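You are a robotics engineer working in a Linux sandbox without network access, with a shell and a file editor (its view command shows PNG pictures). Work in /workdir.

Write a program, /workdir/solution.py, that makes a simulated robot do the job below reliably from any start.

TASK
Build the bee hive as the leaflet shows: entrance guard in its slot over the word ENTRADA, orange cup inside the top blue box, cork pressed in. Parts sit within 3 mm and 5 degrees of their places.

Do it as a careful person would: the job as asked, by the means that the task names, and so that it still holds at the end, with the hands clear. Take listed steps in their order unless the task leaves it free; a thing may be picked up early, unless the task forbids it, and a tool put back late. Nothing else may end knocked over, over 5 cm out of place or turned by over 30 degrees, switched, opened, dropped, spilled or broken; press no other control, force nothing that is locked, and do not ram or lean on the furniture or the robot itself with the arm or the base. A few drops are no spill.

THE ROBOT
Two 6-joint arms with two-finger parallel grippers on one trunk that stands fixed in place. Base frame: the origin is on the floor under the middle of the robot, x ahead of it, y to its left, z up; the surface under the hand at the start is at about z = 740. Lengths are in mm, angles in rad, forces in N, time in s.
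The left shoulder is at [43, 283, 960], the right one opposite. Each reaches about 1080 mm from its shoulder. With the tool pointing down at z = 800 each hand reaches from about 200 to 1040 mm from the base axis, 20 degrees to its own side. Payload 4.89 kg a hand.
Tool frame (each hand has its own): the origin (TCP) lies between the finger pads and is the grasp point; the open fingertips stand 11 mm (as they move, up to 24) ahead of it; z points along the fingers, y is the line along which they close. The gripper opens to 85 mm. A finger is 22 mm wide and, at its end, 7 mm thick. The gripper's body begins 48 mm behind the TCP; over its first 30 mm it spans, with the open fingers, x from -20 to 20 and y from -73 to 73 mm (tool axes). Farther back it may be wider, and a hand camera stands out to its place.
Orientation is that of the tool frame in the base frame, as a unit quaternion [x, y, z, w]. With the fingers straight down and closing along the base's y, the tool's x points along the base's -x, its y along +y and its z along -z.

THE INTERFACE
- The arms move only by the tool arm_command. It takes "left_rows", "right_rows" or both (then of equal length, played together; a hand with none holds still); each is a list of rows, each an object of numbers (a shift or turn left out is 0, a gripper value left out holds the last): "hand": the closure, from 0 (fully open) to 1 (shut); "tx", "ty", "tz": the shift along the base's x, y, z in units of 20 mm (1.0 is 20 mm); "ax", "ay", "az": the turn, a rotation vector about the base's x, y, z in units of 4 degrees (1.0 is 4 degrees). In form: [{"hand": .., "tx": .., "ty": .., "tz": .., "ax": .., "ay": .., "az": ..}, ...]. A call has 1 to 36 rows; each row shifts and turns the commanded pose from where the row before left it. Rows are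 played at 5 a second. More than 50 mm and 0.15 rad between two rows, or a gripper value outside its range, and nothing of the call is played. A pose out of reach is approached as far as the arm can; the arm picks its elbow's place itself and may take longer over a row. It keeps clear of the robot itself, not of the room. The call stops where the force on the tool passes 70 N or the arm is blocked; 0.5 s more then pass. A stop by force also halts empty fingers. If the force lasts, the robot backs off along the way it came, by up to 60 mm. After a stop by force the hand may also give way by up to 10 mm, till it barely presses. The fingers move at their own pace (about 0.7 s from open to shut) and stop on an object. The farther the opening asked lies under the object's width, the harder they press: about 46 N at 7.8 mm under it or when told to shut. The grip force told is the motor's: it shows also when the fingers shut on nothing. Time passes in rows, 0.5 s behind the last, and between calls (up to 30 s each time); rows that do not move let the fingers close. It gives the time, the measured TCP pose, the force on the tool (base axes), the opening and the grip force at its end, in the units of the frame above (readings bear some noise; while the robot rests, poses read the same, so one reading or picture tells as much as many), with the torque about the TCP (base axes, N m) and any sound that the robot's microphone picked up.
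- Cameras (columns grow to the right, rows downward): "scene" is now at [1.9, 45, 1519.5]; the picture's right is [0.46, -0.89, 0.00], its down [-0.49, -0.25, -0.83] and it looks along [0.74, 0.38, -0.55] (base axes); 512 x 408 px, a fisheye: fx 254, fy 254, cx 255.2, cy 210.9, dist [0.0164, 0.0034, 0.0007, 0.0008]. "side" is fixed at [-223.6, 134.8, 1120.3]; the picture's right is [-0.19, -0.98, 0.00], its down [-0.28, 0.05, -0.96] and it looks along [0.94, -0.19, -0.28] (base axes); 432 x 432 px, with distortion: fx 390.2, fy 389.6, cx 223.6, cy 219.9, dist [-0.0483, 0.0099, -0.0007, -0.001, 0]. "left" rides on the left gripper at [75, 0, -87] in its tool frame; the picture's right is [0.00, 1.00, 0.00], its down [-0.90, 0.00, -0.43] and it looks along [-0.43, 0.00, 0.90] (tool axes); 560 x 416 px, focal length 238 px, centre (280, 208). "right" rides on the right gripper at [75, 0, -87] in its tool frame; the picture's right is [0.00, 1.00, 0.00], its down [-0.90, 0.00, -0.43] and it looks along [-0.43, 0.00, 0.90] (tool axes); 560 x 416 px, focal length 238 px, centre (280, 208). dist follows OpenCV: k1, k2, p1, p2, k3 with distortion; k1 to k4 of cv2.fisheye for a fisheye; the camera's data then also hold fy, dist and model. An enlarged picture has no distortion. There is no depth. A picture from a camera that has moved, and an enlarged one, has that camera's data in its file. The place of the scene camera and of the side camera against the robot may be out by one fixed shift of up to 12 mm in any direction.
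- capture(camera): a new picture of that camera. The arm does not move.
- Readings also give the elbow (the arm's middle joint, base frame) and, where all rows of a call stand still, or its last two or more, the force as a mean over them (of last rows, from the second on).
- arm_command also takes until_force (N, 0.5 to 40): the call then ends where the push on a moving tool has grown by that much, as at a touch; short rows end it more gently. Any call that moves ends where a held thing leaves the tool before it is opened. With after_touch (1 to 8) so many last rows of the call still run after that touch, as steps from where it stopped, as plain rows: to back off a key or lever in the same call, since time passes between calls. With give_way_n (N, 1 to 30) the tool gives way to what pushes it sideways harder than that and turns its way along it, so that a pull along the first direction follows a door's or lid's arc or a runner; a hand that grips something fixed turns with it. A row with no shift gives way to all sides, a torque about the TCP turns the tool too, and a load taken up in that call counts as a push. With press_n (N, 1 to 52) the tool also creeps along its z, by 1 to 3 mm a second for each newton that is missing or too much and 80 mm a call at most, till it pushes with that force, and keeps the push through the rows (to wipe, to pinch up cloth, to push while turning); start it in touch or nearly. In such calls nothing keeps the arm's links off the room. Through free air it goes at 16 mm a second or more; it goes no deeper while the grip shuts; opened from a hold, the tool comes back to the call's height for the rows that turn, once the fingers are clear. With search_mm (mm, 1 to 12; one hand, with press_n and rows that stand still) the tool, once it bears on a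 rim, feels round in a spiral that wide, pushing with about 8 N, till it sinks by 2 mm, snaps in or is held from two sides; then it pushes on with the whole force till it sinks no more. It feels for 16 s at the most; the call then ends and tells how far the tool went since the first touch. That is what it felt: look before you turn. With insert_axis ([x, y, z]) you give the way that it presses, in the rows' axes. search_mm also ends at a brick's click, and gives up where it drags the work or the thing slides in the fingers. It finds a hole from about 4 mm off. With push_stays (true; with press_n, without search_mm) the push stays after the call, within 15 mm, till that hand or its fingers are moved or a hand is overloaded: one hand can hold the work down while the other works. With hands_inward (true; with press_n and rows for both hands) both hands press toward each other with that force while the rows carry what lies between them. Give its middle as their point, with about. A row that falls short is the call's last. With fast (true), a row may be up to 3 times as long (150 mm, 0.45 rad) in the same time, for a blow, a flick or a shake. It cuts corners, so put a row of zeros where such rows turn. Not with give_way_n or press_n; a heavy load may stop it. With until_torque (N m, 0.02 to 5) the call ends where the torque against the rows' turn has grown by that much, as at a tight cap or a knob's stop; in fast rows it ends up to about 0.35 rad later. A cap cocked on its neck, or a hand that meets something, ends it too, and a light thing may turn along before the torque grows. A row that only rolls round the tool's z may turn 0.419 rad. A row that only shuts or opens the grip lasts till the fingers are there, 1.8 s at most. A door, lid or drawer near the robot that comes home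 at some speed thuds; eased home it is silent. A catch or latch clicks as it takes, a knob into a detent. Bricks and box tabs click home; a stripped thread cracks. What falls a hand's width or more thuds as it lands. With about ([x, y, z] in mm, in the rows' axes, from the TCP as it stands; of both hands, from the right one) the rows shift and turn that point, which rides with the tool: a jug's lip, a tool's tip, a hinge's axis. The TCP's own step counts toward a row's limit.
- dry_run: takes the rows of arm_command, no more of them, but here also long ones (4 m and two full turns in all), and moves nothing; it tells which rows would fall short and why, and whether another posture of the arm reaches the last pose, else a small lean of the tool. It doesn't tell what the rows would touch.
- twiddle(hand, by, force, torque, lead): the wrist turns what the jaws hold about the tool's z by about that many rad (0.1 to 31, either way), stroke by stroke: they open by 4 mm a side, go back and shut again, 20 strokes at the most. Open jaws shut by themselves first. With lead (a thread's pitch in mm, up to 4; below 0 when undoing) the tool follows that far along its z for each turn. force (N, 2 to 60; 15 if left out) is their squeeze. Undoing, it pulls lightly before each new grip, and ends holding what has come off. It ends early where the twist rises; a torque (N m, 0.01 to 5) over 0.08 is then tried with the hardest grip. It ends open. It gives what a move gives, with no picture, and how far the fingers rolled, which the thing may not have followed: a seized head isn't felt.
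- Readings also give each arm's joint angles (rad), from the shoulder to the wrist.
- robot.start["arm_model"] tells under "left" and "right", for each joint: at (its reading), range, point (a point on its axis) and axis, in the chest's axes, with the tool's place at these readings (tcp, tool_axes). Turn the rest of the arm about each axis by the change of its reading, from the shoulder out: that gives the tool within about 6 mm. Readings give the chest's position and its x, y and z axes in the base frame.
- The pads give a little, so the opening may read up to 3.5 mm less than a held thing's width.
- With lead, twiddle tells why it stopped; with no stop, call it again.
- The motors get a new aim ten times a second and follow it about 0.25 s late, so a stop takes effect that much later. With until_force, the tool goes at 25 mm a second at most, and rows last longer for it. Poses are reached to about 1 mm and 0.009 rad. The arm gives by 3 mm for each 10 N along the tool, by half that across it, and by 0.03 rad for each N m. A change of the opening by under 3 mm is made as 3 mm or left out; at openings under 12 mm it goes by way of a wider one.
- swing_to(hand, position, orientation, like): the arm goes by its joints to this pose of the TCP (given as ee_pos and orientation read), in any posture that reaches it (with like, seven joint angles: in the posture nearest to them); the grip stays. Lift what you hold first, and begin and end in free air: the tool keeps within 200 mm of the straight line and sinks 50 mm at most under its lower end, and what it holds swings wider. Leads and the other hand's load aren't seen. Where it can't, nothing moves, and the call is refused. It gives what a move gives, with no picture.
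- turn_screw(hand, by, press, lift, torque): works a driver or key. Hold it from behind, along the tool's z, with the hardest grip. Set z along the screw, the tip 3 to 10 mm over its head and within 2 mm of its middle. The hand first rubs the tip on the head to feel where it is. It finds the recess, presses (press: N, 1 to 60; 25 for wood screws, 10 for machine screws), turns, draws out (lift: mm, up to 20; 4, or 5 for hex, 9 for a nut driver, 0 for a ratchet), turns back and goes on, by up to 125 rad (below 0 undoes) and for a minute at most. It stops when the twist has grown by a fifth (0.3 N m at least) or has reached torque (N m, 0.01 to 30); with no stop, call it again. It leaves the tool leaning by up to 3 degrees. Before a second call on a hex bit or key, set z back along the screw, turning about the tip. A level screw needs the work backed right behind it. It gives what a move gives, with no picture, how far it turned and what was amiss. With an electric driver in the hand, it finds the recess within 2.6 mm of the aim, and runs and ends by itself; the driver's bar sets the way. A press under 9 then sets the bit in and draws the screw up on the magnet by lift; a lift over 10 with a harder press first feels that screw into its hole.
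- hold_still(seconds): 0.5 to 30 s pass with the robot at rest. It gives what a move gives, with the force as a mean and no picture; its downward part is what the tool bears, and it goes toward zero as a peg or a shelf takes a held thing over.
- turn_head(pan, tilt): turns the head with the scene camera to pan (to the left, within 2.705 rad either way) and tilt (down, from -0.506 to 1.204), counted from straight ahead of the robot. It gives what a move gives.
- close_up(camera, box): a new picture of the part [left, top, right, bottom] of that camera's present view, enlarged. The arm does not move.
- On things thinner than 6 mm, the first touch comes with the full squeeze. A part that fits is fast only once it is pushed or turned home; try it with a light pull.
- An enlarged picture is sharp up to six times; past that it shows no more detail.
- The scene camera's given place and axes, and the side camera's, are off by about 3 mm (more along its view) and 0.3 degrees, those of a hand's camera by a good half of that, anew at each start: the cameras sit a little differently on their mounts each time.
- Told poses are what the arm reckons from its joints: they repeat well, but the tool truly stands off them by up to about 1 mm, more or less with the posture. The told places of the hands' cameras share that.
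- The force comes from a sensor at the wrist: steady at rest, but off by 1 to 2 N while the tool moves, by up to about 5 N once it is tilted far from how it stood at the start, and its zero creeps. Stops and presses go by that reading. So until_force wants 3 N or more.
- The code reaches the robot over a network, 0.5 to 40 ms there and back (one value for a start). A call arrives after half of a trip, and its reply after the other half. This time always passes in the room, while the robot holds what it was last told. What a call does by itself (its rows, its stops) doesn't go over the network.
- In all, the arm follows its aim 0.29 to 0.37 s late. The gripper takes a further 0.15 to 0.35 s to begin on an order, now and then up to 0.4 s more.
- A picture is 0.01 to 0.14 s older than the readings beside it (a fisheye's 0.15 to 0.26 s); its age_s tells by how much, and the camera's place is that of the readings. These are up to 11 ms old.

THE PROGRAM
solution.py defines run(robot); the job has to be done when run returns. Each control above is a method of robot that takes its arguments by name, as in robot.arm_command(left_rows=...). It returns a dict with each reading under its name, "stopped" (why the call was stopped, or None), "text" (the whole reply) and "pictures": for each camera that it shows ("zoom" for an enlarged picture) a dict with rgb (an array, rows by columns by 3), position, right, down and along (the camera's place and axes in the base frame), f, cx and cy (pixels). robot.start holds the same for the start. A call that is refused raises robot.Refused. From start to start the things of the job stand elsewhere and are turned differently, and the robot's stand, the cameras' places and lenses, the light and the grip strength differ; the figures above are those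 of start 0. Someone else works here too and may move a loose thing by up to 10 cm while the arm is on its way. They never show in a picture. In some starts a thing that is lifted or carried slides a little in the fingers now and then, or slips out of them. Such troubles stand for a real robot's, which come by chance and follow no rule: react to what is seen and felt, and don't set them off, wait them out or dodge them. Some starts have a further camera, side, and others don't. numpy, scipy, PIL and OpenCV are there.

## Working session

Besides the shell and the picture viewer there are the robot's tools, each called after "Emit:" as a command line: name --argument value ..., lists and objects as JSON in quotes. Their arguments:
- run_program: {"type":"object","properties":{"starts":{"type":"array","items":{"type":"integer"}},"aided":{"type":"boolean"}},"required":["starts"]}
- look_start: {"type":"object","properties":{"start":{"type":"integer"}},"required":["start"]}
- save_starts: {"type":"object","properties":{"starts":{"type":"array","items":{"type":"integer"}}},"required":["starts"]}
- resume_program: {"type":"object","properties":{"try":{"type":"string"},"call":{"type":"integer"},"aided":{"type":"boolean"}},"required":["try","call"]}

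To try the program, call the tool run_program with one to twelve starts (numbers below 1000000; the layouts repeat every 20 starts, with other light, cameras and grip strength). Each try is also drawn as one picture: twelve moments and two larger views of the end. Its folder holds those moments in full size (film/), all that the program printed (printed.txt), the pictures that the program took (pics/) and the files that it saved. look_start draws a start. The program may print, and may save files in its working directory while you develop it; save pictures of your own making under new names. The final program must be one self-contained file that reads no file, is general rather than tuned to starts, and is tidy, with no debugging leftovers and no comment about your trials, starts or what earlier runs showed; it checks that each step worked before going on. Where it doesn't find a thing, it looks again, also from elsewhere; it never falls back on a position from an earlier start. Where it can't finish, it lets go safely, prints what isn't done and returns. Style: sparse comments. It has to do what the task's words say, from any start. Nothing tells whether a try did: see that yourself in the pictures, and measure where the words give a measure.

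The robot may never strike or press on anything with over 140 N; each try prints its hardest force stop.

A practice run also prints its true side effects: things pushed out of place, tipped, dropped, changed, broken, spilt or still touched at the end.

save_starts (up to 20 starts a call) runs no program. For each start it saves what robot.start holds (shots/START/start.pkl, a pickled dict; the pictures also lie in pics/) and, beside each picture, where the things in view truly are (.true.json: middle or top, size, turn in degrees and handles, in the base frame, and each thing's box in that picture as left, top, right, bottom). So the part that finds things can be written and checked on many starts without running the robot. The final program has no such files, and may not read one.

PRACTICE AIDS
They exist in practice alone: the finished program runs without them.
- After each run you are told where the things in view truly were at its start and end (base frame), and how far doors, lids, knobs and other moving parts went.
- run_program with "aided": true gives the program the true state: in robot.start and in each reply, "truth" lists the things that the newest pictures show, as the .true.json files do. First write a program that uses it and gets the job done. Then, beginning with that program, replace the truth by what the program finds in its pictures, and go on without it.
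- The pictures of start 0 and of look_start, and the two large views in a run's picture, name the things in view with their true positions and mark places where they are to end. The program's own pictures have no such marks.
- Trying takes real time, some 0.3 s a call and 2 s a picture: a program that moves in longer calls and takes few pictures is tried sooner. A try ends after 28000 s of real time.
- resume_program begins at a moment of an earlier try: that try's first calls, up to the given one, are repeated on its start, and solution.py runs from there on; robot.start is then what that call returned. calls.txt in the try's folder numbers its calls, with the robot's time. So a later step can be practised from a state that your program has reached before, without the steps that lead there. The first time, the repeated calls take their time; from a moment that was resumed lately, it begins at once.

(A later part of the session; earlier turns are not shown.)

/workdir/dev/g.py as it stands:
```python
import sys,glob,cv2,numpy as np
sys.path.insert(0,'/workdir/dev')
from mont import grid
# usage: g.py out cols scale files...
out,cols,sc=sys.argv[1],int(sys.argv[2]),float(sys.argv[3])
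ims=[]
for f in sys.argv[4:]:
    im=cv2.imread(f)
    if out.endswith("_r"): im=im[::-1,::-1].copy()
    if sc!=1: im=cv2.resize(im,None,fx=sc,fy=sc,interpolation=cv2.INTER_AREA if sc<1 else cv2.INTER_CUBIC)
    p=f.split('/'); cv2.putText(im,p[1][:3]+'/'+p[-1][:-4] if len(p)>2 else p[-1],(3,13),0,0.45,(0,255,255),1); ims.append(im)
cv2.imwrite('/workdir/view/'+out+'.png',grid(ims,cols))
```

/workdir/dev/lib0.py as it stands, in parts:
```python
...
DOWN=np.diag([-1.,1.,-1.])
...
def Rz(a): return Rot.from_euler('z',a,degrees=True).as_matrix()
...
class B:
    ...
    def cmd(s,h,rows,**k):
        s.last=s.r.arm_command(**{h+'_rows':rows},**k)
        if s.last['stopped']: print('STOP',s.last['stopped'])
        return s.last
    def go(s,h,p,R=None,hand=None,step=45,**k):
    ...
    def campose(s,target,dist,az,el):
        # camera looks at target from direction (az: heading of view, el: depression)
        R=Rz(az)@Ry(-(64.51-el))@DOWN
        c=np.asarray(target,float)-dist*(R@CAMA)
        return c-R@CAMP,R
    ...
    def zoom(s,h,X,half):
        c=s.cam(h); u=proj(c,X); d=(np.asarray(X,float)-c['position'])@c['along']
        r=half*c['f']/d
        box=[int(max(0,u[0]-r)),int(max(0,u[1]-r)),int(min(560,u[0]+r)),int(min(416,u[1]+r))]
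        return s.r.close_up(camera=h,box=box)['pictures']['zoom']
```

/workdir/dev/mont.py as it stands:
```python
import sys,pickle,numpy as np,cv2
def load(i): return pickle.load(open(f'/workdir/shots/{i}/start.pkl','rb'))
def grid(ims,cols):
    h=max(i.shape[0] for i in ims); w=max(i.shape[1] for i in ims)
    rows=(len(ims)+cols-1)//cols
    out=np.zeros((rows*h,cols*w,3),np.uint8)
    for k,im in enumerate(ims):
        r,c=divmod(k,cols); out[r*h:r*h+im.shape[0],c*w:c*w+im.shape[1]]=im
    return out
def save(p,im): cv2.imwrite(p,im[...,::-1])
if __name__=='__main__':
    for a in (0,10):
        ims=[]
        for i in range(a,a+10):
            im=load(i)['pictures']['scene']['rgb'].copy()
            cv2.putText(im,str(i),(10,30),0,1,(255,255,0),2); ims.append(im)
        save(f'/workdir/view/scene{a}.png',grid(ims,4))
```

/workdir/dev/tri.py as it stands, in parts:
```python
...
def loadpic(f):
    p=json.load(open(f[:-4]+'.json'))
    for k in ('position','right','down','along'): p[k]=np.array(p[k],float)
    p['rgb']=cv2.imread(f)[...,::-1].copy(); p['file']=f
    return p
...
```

```bash
mkdir -p /workdir/src; cd /workdir; cat > src/00_head.py <<'E'
"""Builds the bee hive of the leaflet.

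Parts are located by fitting edge models to camera pictures. A small planner picks a
hand, a grasp and a path that keep clear of everything seen. Every part is measured
again in the hand before it is set down, and once more in its place afterwards.
"""
import itertools
import math

import cv2
import numpy as np
from scipy.optimize import least_squares
from scipy.spatial.transform import Rotation

X, Y, Z = np.eye(3)
HANDS = ("left", "right")


# ---------------------------------------------------------------- rigid motions

def frame(position=(0, 0, 0), rotation=None):
    pose = np.eye(4)
    pose[:3, 3] = position
    if rotation is not None:
        pose[:3, :3] = rotation
    return pose


def spin(vector):
    return cv2.Rodrigues(np.asarray(vector, float))[0]


def turn(axis, degrees):
    return frame(rotation=spin(axis * math.radians(degrees)))


def turn_vector(rotation):
    return Rotation.from_matrix(rotation).as_rotvec()


def inverse(pose):
    return frame(-pose[:3, :3].T @ pose[:3, 3], pose[:3, :3].T)


def carry(pose, points):
    return np.asarray(points, float) @ pose[:3, :3].T + pose[:3, 3]


def shifted(pose, shift):
    return frame(pose[:3, 3] + shift, pose[:3, :3])


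def unit(vector):
    return vector / np.maximum(np.linalg.norm(vector, axis=-1, keepdims=True), 1e-9)


def heading(vector):
    return math.degrees(math.atan2(vector[1], vector[0]))


def angle_between(a, b):
    return math.degrees(math.acos(np.clip(unit(a) @ unit(b), -1, 1)))


def difference(a, b):
    """Distance in mm and angle in degrees between two poses."""
    cosine = (np.trace(a[:3, :3].T @ b[:3, :3]) - 1) / 2
    return float(np.linalg.norm(a[:3, 3] - b[:3, 3])), math.degrees(math.acos(np.clip(cosine, -1, 1)))


def between(a, b, share):
    rotation = spin(turn_vector(b[:3, :3] @ a[:3, :3].T) * share) @ a[:3, :3]
    return frame(a[:3, 3] + share * (b[:3, 3] - a[:3, 3]), rotation)

E
cat > dev/shape0.py <<'E'
exec(open('/workdir/src/00_head.py').read())
class Shape:
    def __init__(self, spacing):
        self.spacing = spacing
        self.points, self.tangents, self.tags = np.zeros((0, 3)), np.zeros((0, 3)), np.zeros(0, "U8")
        self.blocks, self.drums = [], []

    def add(self, points, tangents, tag):
        self.points = np.vstack([self.points, points])
        self.tangents = np.vstack([self.tangents, np.broadcast_to(tangents, np.shape(points))])
        self.tags = np.append(self.tags, [tag] * len(points))

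    def line(self, a, b, tag="edge", n=12):
        a, b = np.array(a, float), np.array(b, float)
        count = n
        self.add(a + np.outer((np.arange(count) + 1) / (count + 1), b - a), unit(b - a), tag)

    def loop(self, corners, tag="edge", n=12):
        for a, b in zip(corners, corners[1:] + corners[:1]):
            self.line(a, b, tag, n)

    def rectangle(self, x0, x1, y0, y1, z, tag="edge", n=12):
        self.loop([(x0, y0, z), (x1, y0, z), (x1, y1, z), (x0, y1, z)], tag, n)

    def posts(self, x0, x1, y0, y1, z0, z1, tag="edge", n=5):
        for x, y in itertools.product((x0, x1), (y0, y1)):
            self.line((x, y, z0), (x, y, z1), tag, n)

    def cuboid(self, x0, x1, y0, y1, z0, z1, tag="edge", n=12):
        self.rectangle(x0, x1, y0, y1, z0, tag, n); self.rectangle(x0, x1, y0, y1, z1, tag, n)
        self.posts(x0, x1, y0, y1, z0, z1, tag, max(2,n//3)); self.block(x0, x1, y0, y1, z0, z1)

    def block(self, x0, x1, y0, y1, z0, z1):
        self.blocks.append((np.array([x0, y0, z0], float), np.array([x1, y1, z1], float)))

    def ring(self, radius, z, tag="edge", axes=np.eye(4), n=40):
        a = np.arange(n) * 2 * np.pi / n
        points = np.c_[radius * np.cos(a), radius * np.sin(a), np.full(n, z)]
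        self.add(carry(axes, points), np.c_[-np.sin(a), np.cos(a), np.zeros(n)] @ axes[:3, :3].T, tag)

    def drum(self, radius, z0, z1, axes=np.eye(4)):
        self.drums.append((axes, radius, z0, z1))

    def outline(self, eye):
        points, tangents, tags = [self.points], [self.tangents], [self.tags]
        for axes, radius, z0, z1 in self.drums:
            e = carry(inverse(axes), eye)
            distance = math.hypot(e[0], e[1])
            zs = np.linspace(z0, z1, 10)[1:-1]
            for side in (-1, 1):
                a = math.atan2(e[1], e[0]) + side * math.acos(min(1, radius / max(distance, 1e-6)))
                points.append(carry(axes, np.c_[np.full(8, radius * math.cos(a)), np.full(8, radius * math.sin(a)), zs]))
                tangents.append(np.tile(axes[:3, 2], (8, 1))); tags.append(np.array(['side']*8))
        return np.vstack(points), np.vstack(tangents), np.concatenate(tags)

    def hides(self, points, eye, grow=-0.15):
        ray = eye - points
        ray = np.where(np.abs(ray) < 1e-9, 1e-9, ray)
        hidden = np.zeros(len(points), bool)
        for low, high in self.blocks:
            a, b = (low - grow - points) / ray, (high + grow - points) / ray
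            near, far = np.minimum(a, b).max(1), np.maximum(a, b).min(1)
            hidden |= (near < far) & (far > 0) & (near < 1)
        for axes, radius, z0, z1 in self.drums:
            p, d = carry(inverse(axes), points), ray @ axes[:3, :3] + 1e-9
            a, b = (d[:, :2] ** 2).sum(1), (p[:, :2] * d[:, :2]).sum(1)
            root = b * b - a * ((p[:, :2] ** 2).sum(1) - (radius + grow) ** 2)
            half = np.sqrt(np.maximum(root, 0))
            c, e = (z0 - grow - p[:, 2]) / d[:, 2], (z1 + grow - p[:, 2]) / d[:, 2]
            near, far = np.maximum((-b - half) / a, np.minimum(c, e)), np.minimum((-b + half) / a, np.maximum(c, e))
            hidden |= (root > 0) & (near < far) & (far > 0) & (near < 1)
        return hidden

def walls(s,o,i,z0,z1):
    s.rectangle(-o,o,-o,o,z1,'top'); s.rectangle(-i,i,-i,i,z1,'rim'); s.rectangle(-o,o,-o,o,z0,'foot')
    s.posts(-o,o,-o,o,z0,z1); s.posts(-i,i,-i,i,z0+6,z1,'inner')
    for k in (-1,1):
        s.block(-o,o,*sorted((k*i,k*o)),z0,z1); s.block(*sorted((k*i,k*o)),-o,o,z0,z1)
def m_base(o=62,i=45,top=29,slab=20,front=97,so=62):
    s=Shape(1); walls(s,o,i,slab,top); s.cuboid(-so,so,-front,so,0,slab); s.rectangle(-i,i,-i,i,slab,'floor'); return s
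def m_yellow(o=62,i=45,top=52,foot=6,floor=6,hole=32,rx=25,rix=21,lip=14.5,ry=7.5,riy=5,rtop=36,rbot=6,sill=8,hz=26,hr=5,ffl=43):
    s=Shape(1); walls(s,o,i,foot,top); s.ring(hole,floor,'hole'); s.block(-i,i,-i,i,0,floor)
    s.rectangle(-ffl,ffl,-ffl,ffl,floor,'floor')
    for k in (-1,1):
        s.loop([(k*rx,-o,rtop),(k*rx,-o-ry,rtop),(k*lip,-o-ry,rtop),(k*lip,-o-riy,rtop),(k*rix,-o-riy,rtop),(k*rix,-o,rtop)],'rail',3)
        s.line((k*rx,-o-ry,rbot),(k*rx,-o-ry,rtop),'rail'); s.line((k*lip,-o-ry,sill),(k*lip,-o-ry,rtop),'rail');s.line((k*lip,-o-riy,sill),(k*lip,-o-riy,rtop),'rail')
        s.line((k*rx,-o,rbot),(k*rx,-o,rtop),'rail'); s.line((k*rix,-o,sill),(k*rix,-o,rtop),'rail')
        s.block(*sorted((k*rx,k*rix)),-o-ry,-o,rbot,rtop); s.block(*sorted((k*rx,k*lip)),-o-ry,-o-riy,rbot,rtop)
    s.line((-rx,-o-ry,rbot),(rx,-o-ry,rbot),'rail'); s.line((-lip,-o-ry,sill),(lip,-o-ry,sill),'rail'); s.line((-rix,-o,sill),(rix,-o,sill),'rail')
    s.block(-rx,rx,-o-ry,-o,rbot,sill)
    s.ring(hr,0,'rail',frame((0,-o,hz))@turn(X,90),16)
    return s
def m_green(o=62,i=45,top=52,foot=6,floor=6,hole=24,ffl=43):
    s=Shape(1); walls(s,o,i,foot,top); s.ring(hole,floor,'hole'); s.block(-i,i,-i,i,0,floor); s.rectangle(-ffl,ffl,-ffl,ffl,floor,'floor'); return s
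def m_blue(o=62,i=45,top=42,foot=6,floor=10,hole=19.5,sx0=29,sx1=37,sy=29,rec=5,ffl=44):
    s=Shape(1); walls(s,o,i,foot,top); s.ring(hole,floor,'hole'); s.block(-i,i,-i,i,0,rec); s.rectangle(-ffl,ffl,-ffl,ffl,floor,'floor')
    for k in (-1,1): s.rectangle(*sorted((k*sx0,k*sx1)),-sy,sy,floor,'slot',6)
    return s
def m_lid(o=64,foot=6,top=22,c0=38,c1=54,cy=55,ctop=40,hole=8.5):
    s=Shape(1); s.cuboid(-o,o,-o,o,foot,top); s.ring(hole,top,'hole')
    for k in (-1,1): s.cuboid(*sorted((k*c0,k*c1)),-cy,cy,top,ctop,'cleat')
    return s
def m_cup(r=18,ri=15,top=26,rb=18,rt=17.8):
    s=Shape(1); s.ring(rt,top); s.ring(ri,top); s.ring(rb,0.3); s.drum(r,0.3,top-0.3); return s
def m_cork(r=12,rt=11,top=28,ch=27,neck=8,rs=8,rb=11.7):
    s=Shape(1); s.ring(rt,top); s.ring(r,ch); s.ring(rb,neck); s.drum(r,neck+0.5,ch); s.ring(rs,0); s.drum(rs,0,neck); return s
def m_guard(w=20,t=3.6,h=44,c=2,sz=18,sr=5,sl=16):
    s=Shape(1)
    for y in (-t/2,t/2): s.loop([(-w,y,h),(w,y,h),(w,y,c),(w-c,y,0),(c-w,y,0),(-w,y,c)])
    for x in (-w,w): s.line((x,-t/2,h),(x,t/2,h),n=2)
    s.block(-w,w,-t/2,t/2,c,h); s.block(c-w,w-c,-t/2,t/2,0,h)
    a=frame((0,-t/2,sz))@turn(X,90); s.drum(sr,0,sl,a); s.ring(sr,sl,'spout',a,24)
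    return s
def m_block(x=35,y=55,top=16,sx=21,sy=25,st=2.5,hy=-28,hr=8.5):
    s=Shape(1); s.cuboid(-x,x,-y,y,0,top); s.rectangle(-sx,sx,sy-st,sy+st,top,'slot',6); s.ring(hr,top,'hole',frame((0,hy,0))); return s

class View:
    def __init__(self,p):
        self.pose=frame(p['position'],Rotation.from_matrix(np.c_[p['right'],p['down'],p['along']]).as_matrix())
        self.f,self.c=p['f'],np.array([p['cx'],p['cy']],float); self.rgb=p['rgb']
        self.img=cv2.GaussianBlur(p['rgb'].astype(np.float32),(0,0),0.7)
    def project(self,P,pose=None):
        c=carry(inverse(self.pose if pose is None else pose),P); return self.f*c[...,:2]/c[...,2:]+self.c
def peaks(view,u,n,reach,keep=4):
    s=np.arange(-reach-1,reach+1.01,0.5); t=n[:,::-1]*[1,-1]
    prof=0
    for k in (-2,-1,0,1,2):
        m=(u[:,None]+s[None,:,None]*n[:,None]+k*t[:,None]).astype(np.float32)
        prof=prof+cv2.remap(view.img,m[...,0],m[...,1],cv2.INTER_LINEAR,borderMode=cv2.BORDER_REPLICATE)/5
    g=np.linalg.norm(prof[:,2:]-prof[:,:-2],axis=2)
    a,b,c=g[:,:-2],g[:,1:-1],g[:,2:]
    at=s[2:-2]+0.25*(a-c)/np.minimum(a-2*b+c,-1e-6)
    st=np.where((b>=a)&(b>c),b,0)
    o=np.argsort(-st,1)[:,:keep]
    return np.take_along_axis(at,o,1),np.take_along_axis(st,o,1)
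E
cat > dev/dims.py <<'E'
import sys,inspect,glob
sys.path.insert(0,'/workdir/dev')
exec(open('/workdir/dev/shape0.py').read())
from tri import loadpic
from mont import grid,save
def V(run,ns): return [View(loadpic(f'/workdir/runs/{run}/pics/{n:03d}_zoom.png')) for n in ns]
def z(run,a,b): 
    f=sorted(glob.glob(f'/workdir/runs/{run}/pics/*_zoom.png')); return [View(loadpic(x)) for x in f[a:b]]
def fit(fn,views,pose,free6=False,fixed=(),cam=None,name=None):
    d0={k:v.default for k,v in inspect.signature(fn).parameters.items()}
    keys=[k for k in d0 if k not in fixed]
    nv=len(views)
    x=np.zeros(6+6+len(keys)+3*nv)
    def unpack(x):
        P=frame(pose[:3,3]+x[:3],spin(x[3:6]/100)@pose[:3,:3])
        C=frame(x[6:9],spin(x[9:12]/100))
        d=dict(d0); d.update({k:d0[k]+x[12+j] for j,k in enumerate(keys)})
        cams=[shifted(v.pose@C,x[12+len(keys)+3*j:][:3]) for j,v in enumerate(views)]
        return P,cams,d
    sig=np.r_[5,5,5,[10,10,10] if free6 else [.01,.01,10],[1.5]*3,[.3]*3,[2.]*len(keys),[.3]*3*nv]
    for reach_mm in (4,3,2,1.5,1,.8,.8):
        P,cams,d=unpack(x); s=fn(**d); M=[]
        for v,c in zip(views,cams):
            eye=carry(inverse(P),c[:3,3]); p,t,tag=s.outline(eye); vis=~s.hides(p,eye)
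            W=carry(P,p); u=v.project(W,c); tt=unit(v.project(W+t@P[:3,:3].T*.1,c)-u); n=tt[:,::-1]*[1,-1]
            vis&=(u>5).all(1)&(u<np.array(v.rgb.shape[1::-1])-5).all(1)
            sc=v.f/np.linalg.norm(eye); reach=max(2.5,reach_mm*sc)
            at,st=peaks(v,u,n,reach); w=np.sqrt(st)*np.exp(-.5*(at/(reach*.6))**2)*(st>2.5)
            j=w.argmax(1); k=np.arange(len(j)); vis&=w[k,j]>0
            M.append((vis,u+n*at[k,j][:,None],n,sc))
        def res(x):
            P,cams,d=unpack(x); s=fn(**d); r=[x/sig*2]
            for v,c,(vis,m,n,sc) in zip(views,cams,M):
                p,t,tag=s.outline(carry(inverse(P),c[:3,3]))
                e=((v.project(carry(P,p),c)-m)*n).sum(1)[vis]/0.7
                k=max(1,reach_mm*sc/3); r.append(np.sign(e)*k*np.sqrt(np.log1p((e/k)**2)))
            return np.concatenate(r)
        o=least_squares(res,x,max_nfev=6); x=o.x
    P,cams,d=unpack(x); sd=np.sqrt(np.diag(np.linalg.inv(o.jac.T@o.jac)))*2
    print(fn.__name__,'pos',P[:3,3].round(2),'yaw',round(heading(P[:3,0]),2),'tilt',round(angle_between(P[:3,2],Z),2),'cam',x[6:12].round(2))
    print('   ',', '.join(f'{k}={d[k]:.2f}±{sd[12+j]:.1f}' for j,k in enumerate(keys)))
    ims=[]; s=fn(**d)
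    for v,c in zip(views,cams):
        eye=carry(inverse(P),c[:3,3]); p,t,tag=s.outline(eye); vis=~s.hides(p,eye); im=v.rgb.copy()
        for u in v.project(carry(P,p[vis]),c): cv2.circle(im,tuple(int(a*8) for a in u),8,(0,255,255),-1,cv2.LINE_AA,3)
        ims.append(im)
    return ims
if __name__=='__main__':
    R5,R4='005_start11','004_start11'
    at=lambda x,y,yaw:frame((x,y,740))@turn(Z,yaw)
    ims=[]
    ims+=fit(m_base,z(R5,0,5),at(734.5,9,-90))[2:3]
    ims+=fit(m_cork,z(R5,5,8),at(583,67,0),fixed=('top',))[1:2]
    ims+=fit(m_cup,z(R5,8,11),at(632,381,0),fixed=('top',))[:1]
    ims+=fit(m_block,z(R5,11,14),at(785,305,-90),fixed=('y',))[:1]
    ims+=fit(m_blue,z(R5,14,18),at(644,202,-92),fixed=('top','rec'))[1:2]
    ims+=fit(m_yellow,z(R5,18,21)+z(R4,12,15),at(842.7,166,5),fixed=('top',))[2:4]
    ims+=fit(m_lid,z(R5,21,25),at(667,-310,-87),fixed=('ctop',))[3:]
    ims+=fit(m_green,z(R5,25,27),at(820,-124,-146),fixed=('top',))[:1]
    G=frame((840,39.5,772.8))@turn(Z,-6)@turn(X,38)@frame((0,0,-44))
    g=fit(m_guard,z(R4,6,12),G,True); ims+=g[2:5]
    save('/workdir/view/a.png',grid(ims,4))
E
time python3 dev/dims.py
```

```text
m_base pos [735.1    9.76 739.42] yaw -89.99 tilt 0.0 cam [ 0.28  1.35  0.15 -0.04  0.   -0.  ]
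    o=61.83±0.3, i=45.19±0.2, top=31.25±0.3, slab=22.03±0.3, front=96.87±0.5, so=61.48±0.3
m_cork pos [582.86  65.76 735.99] yaw 2.41 tilt 0.0 cam [ -1.12   2.69 -14.     1.48  -0.12   0.05]
    r=12.74±0.0, rt=12.76±0.1, ch=27.91±0.0, neck=9.69±0.1, rs=8.07±0.1, rb=12.85±0.1
m_cup pos [632.47 381.01 739.6 ] yaw 0.0 tilt 0.0 cam [-0.    1.07  0.54 -0.19 -0.03  0.03]
    r=17.96±0.1, ri=14.85±0.1, rb=18.04±0.3, rt=17.95±0.1
m_block pos [785.18 304.52 739.1 ] yaw -89.96 tilt 0.0 cam [ 0.06  1.01  0.44 -0.11  0.01  0.02]
    x=35.04±0.1, top=16.87±0.2, sx=21.03±0.1, sy=28.06±0.1, st=2.11±0.1, hy=-27.96±0.1, hr=8.61±0.0
m_blue pos [644.04 201.63 739.34] yaw -92.0 tilt 0.0 cam [ 0.28  1.44 -0.4  -0.16  0.03  0.02]
    o=61.84±0.3, i=45.24±0.2, foot=7.41±0.3, floor=12.20±0.2, hole=18.88±0.1, sx0=28.20±0.2, sx1=35.97±0.2, sy=27.91±0.2, ffl=44.48±0.2
m_yellow pos [842.66 166.45 738.99] yaw 4.65 tilt 0.0 cam [ 0.51  0.81 -0.4  -0.22 -0.04 -0.04]
    o=62.01±0.2, i=45.18±0.2, foot=7.72±0.2, floor=9.33±0.2, hole=31.82±0.1, rx=25.04±0.1, rix=20.94±0.1, lip=14.07±0.1, ry=7.95±0.1, riy=5.26±0.1, rtop=37.10±0.1, rbot=9.13±0.2, sill=11.90±0.2, hz=28.92±0.2, hr=4.87±0.1, ffl=44.40±0.2
m_lid pos [ 666.72 -307.97  739.79] yaw -86.55 tilt 0.0 cam [ 1.09 -0.68 -0.25  0.39  0.01 -0.03]
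    o=63.41±0.3, foot=2.24±0.3, top=23.01±0.1, c0=35.94±0.2, c1=53.14±0.3, cy=53.11±0.3, hole=8.01±0.1
m_green pos [ 820.4  -123.23  741.82] yaw -145.58 tilt 0.0 cam [-0.05  0.41  0.49  0.26 -0.12 -0.05]
    o=60.68±0.5, i=44.44±0.3, foot=1.81±0.6, floor=2.35±0.5, hole=22.97±0.2, ffl=42.42±0.4
m_guard pos [843.36  66.49 740.18] yaw -5.94 tilt 37.62 cam [ 0.21  1.56  0.07  0.    0.   -0.04]
    w=19.92±0.1, t=3.92±0.0, h=43.71±0.3, c=2.40±0.1, sz=17.91±0.2, sr=5.56±0.1, sl=16.10±0.1
real	0m15.500s
user	0m28.100s
sys	0m0.236s
```

View /workdir/view/a.png

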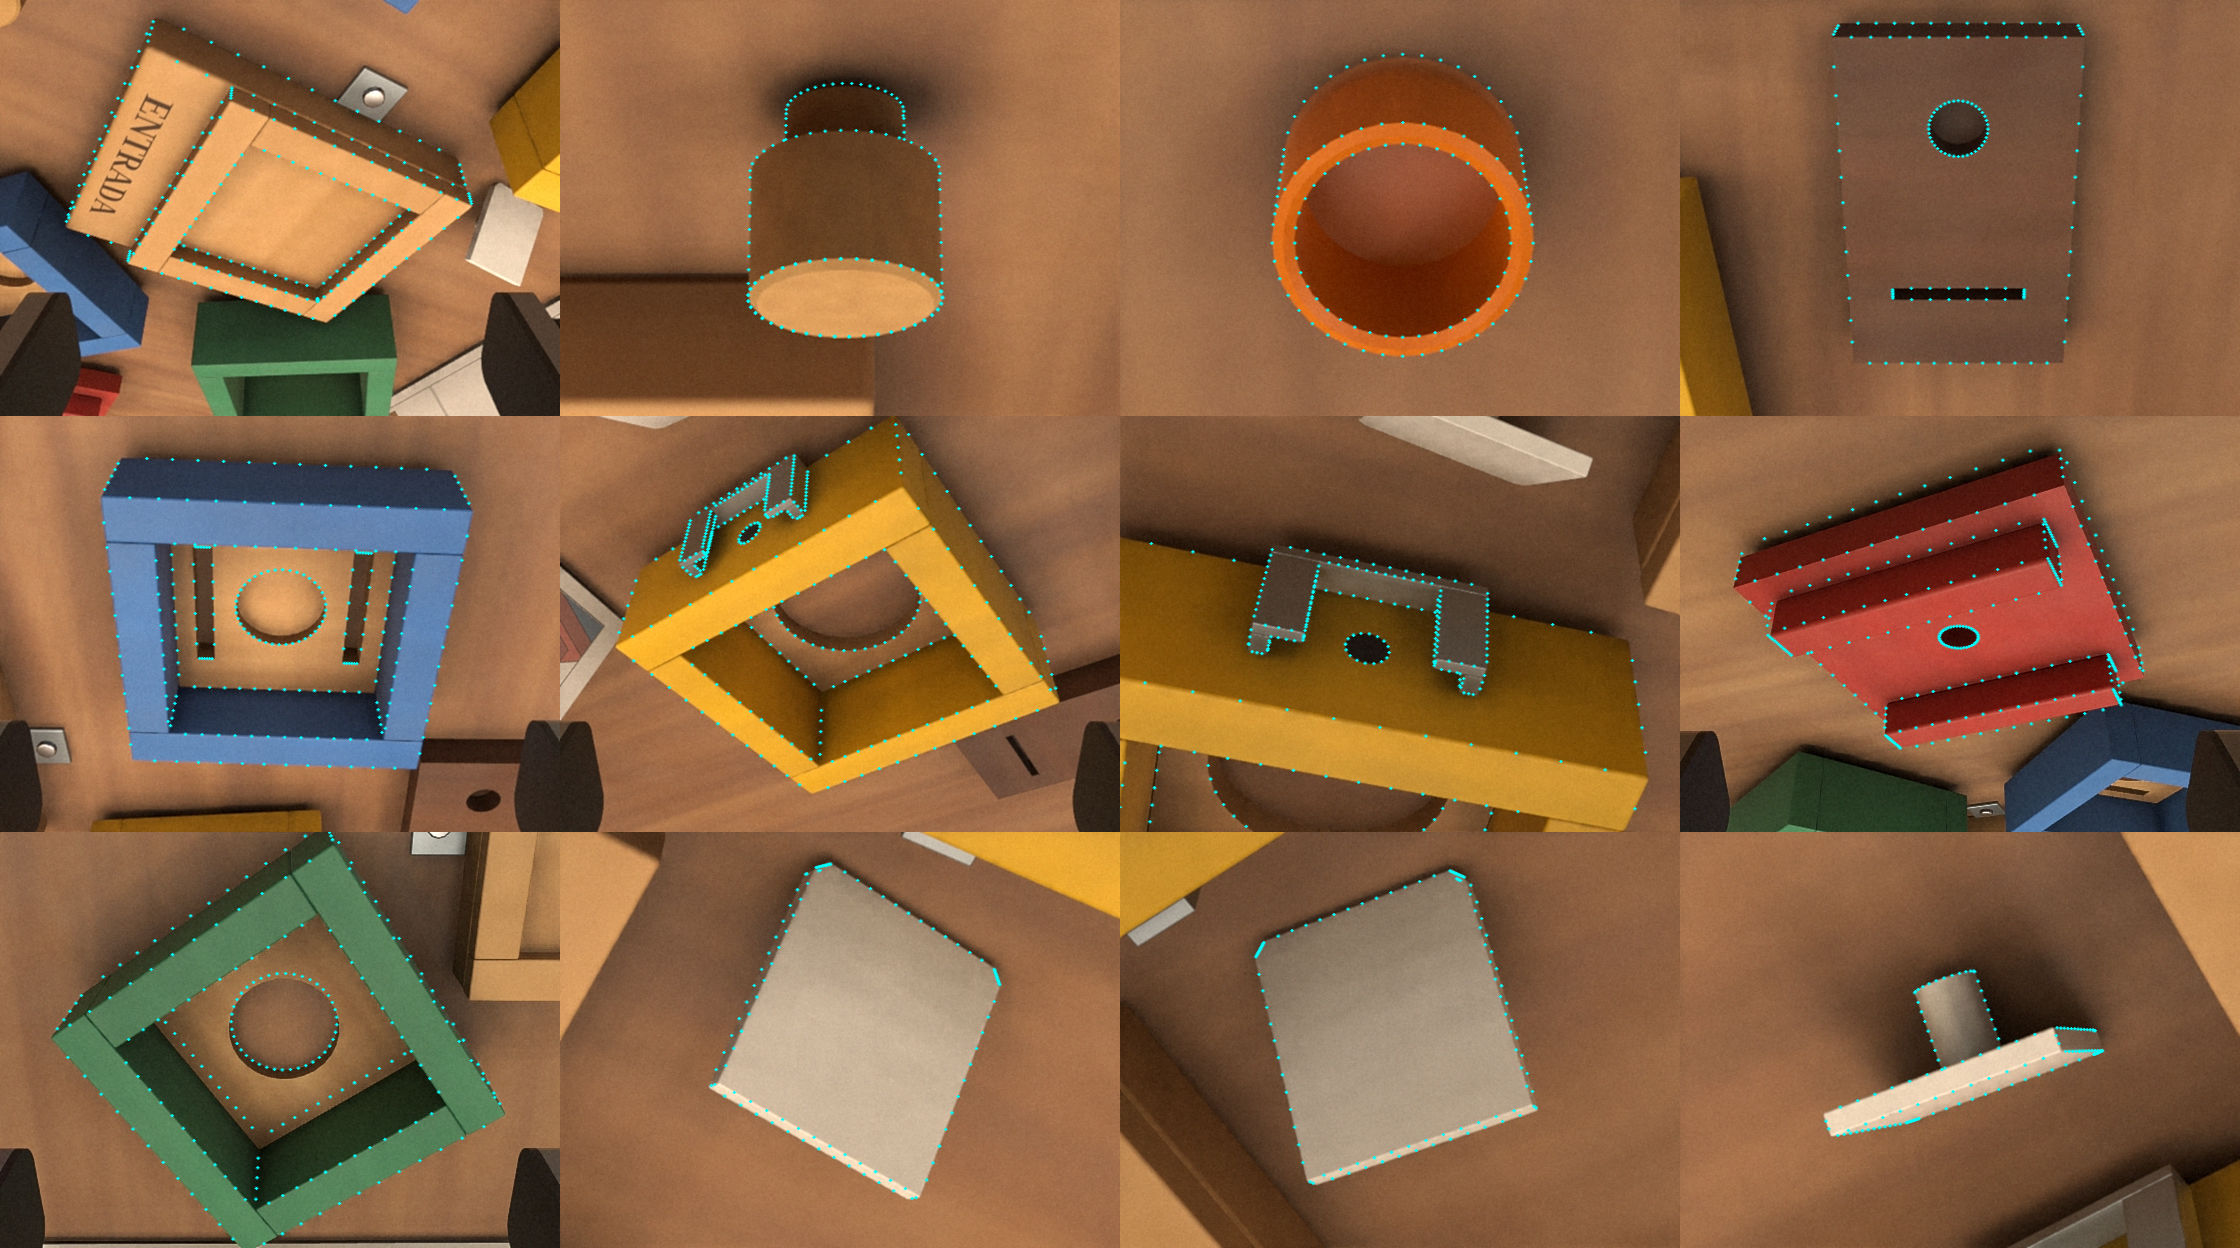

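```bash
cd /workdir; cat dev/lib0.py > solution.py; cat >> solution.py <<'E'
def run(robot):
    b=B(robot)
    def say(t,h='left'):
        r=b.last; print(t,r['time'],r[h+'_ee_pos'],r[h+'_orientation'],r[h+'_ft_force'],r[h+'_wrist_torque'],r[h+'_finger_gap'],r[h+'_grip_force'])
    def grip(w,n=1): b.cmd('left',[{'hand':1-w/85}]*n); say(f'grip {w}')
    T=np.array([600,150,1000.])
    b.go('left',T,Rz(90)@DOWN)
    p,R=b.campose(T+[0,0,60],420,90,5)
    b.go('right',[p[0],p[1]-100,1100],R); b.go('right',p,R)
    b.zoom('right',T+[0,0,70],110)
    robot.capture(camera='left'); robot.close_up(camera='left',box=[140,140,420,348])
    for w in (60,40,24,10,0):
        grip(w); 
        if w in (40,0): b.zoom('right',T+[0,0,70],110)
        robot.capture(camera='left')
    b.go('left',T,DOWN); b.zoom('right',T+[0,0,70],110); b.zoom('right',T+[0,0,130],220)
    grip(40)
    # table touch
    b.go('left',[600,300,850]); b.go('left',[590,320,780])
    b.cmd('left',[{'tz':-0.1}]*15,until_force=4); say('touch40'); print(b.last['text'][:200])
    b.go('left',[590,320,850])
    c=np.array([644,201.6]); a=np.radians(-92); g=c+53.5*np.array([np.cos(a),np.sin(a)])
    b.go('left',[*g,850],Rz(-2)@DOWN); robot.capture(camera='left')
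    b.go('left',[*g,780]); say('down')
    grip(0); b.cmd('left',[{}]*3); say('held')
    b.go('left',[*g,830]); say('lift'); robot.capture(camera='left')
    b.go('left',[*g,1060]); say('lift'); robot.capture(camera='left')
    robot.hold_still(seconds=1)
    b.zoom('right',[644,160,1030],50);
    b.go('left',[*g,1000]); b.zoom('right',[604,160,970],30); b.zoom('right',[644,160,970],80)
    b.go('left',[*g,790]); b.cmd('left',[{'tz':-0.1}]*8,until_force=5); say('set'); grip(40); b.go('left',[*g,900])
E
```

```text
(no output)
```

Emit:
run_program --starts '[11]' --aided true

```text
start 11: the program ran to its end; ended at 43 s after 44 calls; force stops 0; side effects: none; picture: runs/006_start11/film.png
truly, at the start (base frame, mm): entrance guard middle [841.0, 47.0, 753.0], turned -6.0 degrees; brood box middle [843.0, 162.0, 766.0], turned 5.0 degrees; upper brood box middle [820.0, -124.0, 766.0], turned -146.0 degrees; honey super middle [644.0, 202.0, 761.0], turned -92.0 degrees; honey super middle [618.0, -123.0, 761.0], turned -132.0 degrees; feeder cup middle [632.0, 381.0, 753.0], turned -35.0 degrees; hive lid middle [667.0, -310.0, 760.0], turned -87.0 degrees; vent cork middle [583.0, 67.0, 754.0], turned -97.0 degrees; feeder bottle middle [780.0, -595.0, 822.0], turned 180.0 degrees; parts block middle [785.0, 305.0, 748.0], turned -90.0 degrees; perch ring middle [655.0, -730.0, 747.0], turned -90.0 degrees
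truly, at the end (base frame, mm): entrance guard middle [841.0, 47.0, 753.0], turned -6.0 degrees; brood box middle [843.0, 162.0, 766.0], turned 5.0 degrees; upper brood box middle [820.0, -124.0, 766.0], turned -146.0 degrees; honey super middle [644.0, 202.0, 761.0], turned -92.0 degrees; honey super middle [618.0, -123.0, 761.0], turned -132.0 degrees; feeder cup middle [632.0, 381.0, 753.0], turned -35.0 degrees; hive lid middle [667.0, -310.0, 760.0], turned -87.0 degrees; vent cork middle [583.0, 67.0, 754.0], turned -97.0 degrees; parts block middle [785.0, 305.0, 748.0], turned -90.0 degrees
grip 60 8.9 [599.9, 150.1, 1000.9] [-0.707, 0.708, 0.0, -0.001] [-0.6, 0.0, 0.4] [0.0, -0.1, 0.01] 60.5 0.0
grip 40 10.2 [599.9, 150.1, 1000.9] [-0.707, 0.708, 0.0, -0.001] [-0.5, -0.1, 0.4] [0.0, -0.08, 0.0] 40.3 0.0
grip 24 11.5 [599.9, 150.1, 1001.0] [-0.707, 0.708, 0.0, -0.001] [-0.5, -0.2, 0.5] [0.01, -0.08, 0.0] 24.5 0.1
grip 10 12.8 [599.9, 150.1, 1000.9] [-0.707, 0.708, 0.0, -0.001] [-0.7, -0.1, 0.6] [0.0, -0.11, 0.01] 10.4 0.1
grip 0 13.8 [599.9, 150.1, 1000.9] [-0.707, 0.708, 0.0, -0.001] [-0.4, -0.1, 0.5] [0.02, -0.06, 0.01] 0.0 29.8
grip 40 18.4 [599.9, 149.9, 1000.0] [0.0, 1.0, 0.0, 0.0] [-0.3, -0.3, 0.6] [0.03, -0.05, -0.01] 40.0 0.0
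STOP stopped in row 11 (left hand): the force on the tool changed by as much as was asked; the commanded pose now lies on the row's line, as far along as the tool got
touch40 23.9 [590.1, 319.7, 762.6] [0.0, 1.0, 0.0, -0.001] [-0.3, 0.4, 1.1] [-0.09, -0.05, 0.0] 40.0 0.1
time: 23.9
left_ee_pos: [590.1, 319.7, 762.6]
left_orientation: [0.0, 1.0, 0.0, -0.001]
left_ft_force: [-0.3, 0.4, 1.1]
left_wrist_torque: [-0.09, -0.05, 0.0]
left_finger_gap: 40.0
left_grip_force: 0.
down 27.7 [641.6, 148.6, 780.0] [0.016, 1.0, 0.0, 0.001] [-0.9, 0.1, -0.2] [-0.04, -0.12, 0.0] 40.0 0.1
grip 0 29.1 [641.6, 148.7, 779.8] [0.016, 1.0, 0.0, 0.001] [-1.4, 0.2, -0.4] [-0.06, -0.18, 0.02] 16.9 40.5
held 30.4 [641.6, 148.6, 779.8] [0.016, 1.0, 0.0, 0.001] [-1.1, 0.2, 0.6] [0.11, -0.09, 0.1] 16.9 40.6
lift 31.4 [642.7, 148.6, 830.1] [0.016, 1.0, -0.001, 0.001] [-0.5, 0.4, -2.2] [-0.15, -0.07, -0.01] 16.9 41.2
lift 33.3 [642.0, 147.7, 1060.1] [0.016, 1.0, -0.001, 0.0] [-0.8, -0.1, -2.1] [-0.09, -0.11, 0.0] 16.9 41.0
STOP stopped in row 8 (left hand): the force on the tool changed by as much as was asked; the commanded pose now lies on the row's line, as far along as the tool got
set 39.9 [642.5, 148.2, 779.7] [0.016, 1.0, -0.001, 0.002] [-1.2, 0.2, 0.0] [-0.08, -0.16, 0.0] 16.9 40.8
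grip 40 41.3 [642.5, 148.2, 779.7] [0.016, 1.0, -0.001, 0.002] [-0.6, 0.0, -0.1] [0.0, -0.08, 0.0] 40.0 0.1
```

```bash
cd /workdir; ls runs/006_start11/pics/*.png | xargs -n1 basename | tr '\n' ' '; f=(runs/006_start11/pics/0*_zoom.png); l=(runs/006_start11/pics/0*_left.png); python3 dev/g.py a_r 4 0.9 ${f[0]} ${f[@]:2};  python3 dev/g.py b 4 0.9 ${l[1]} ${l[3]} ${l[4]} ${l[6]} ${l[@]:7} ${f[1]}
```

```text
000_left.png 000_right.png 000_scene.png 000_side.png 005_zoom.png 006_left.png 007_zoom.png 009_left.png 011_zoom.png 012_left.png 015_left.png 017_left.png 019_zoom.png 020_left.png 023_zoom.png 024_zoom.png 032_left.png 038_left.png 040_left.png 043_zoom.png 045_zoom.png 046_zoom.png 
```

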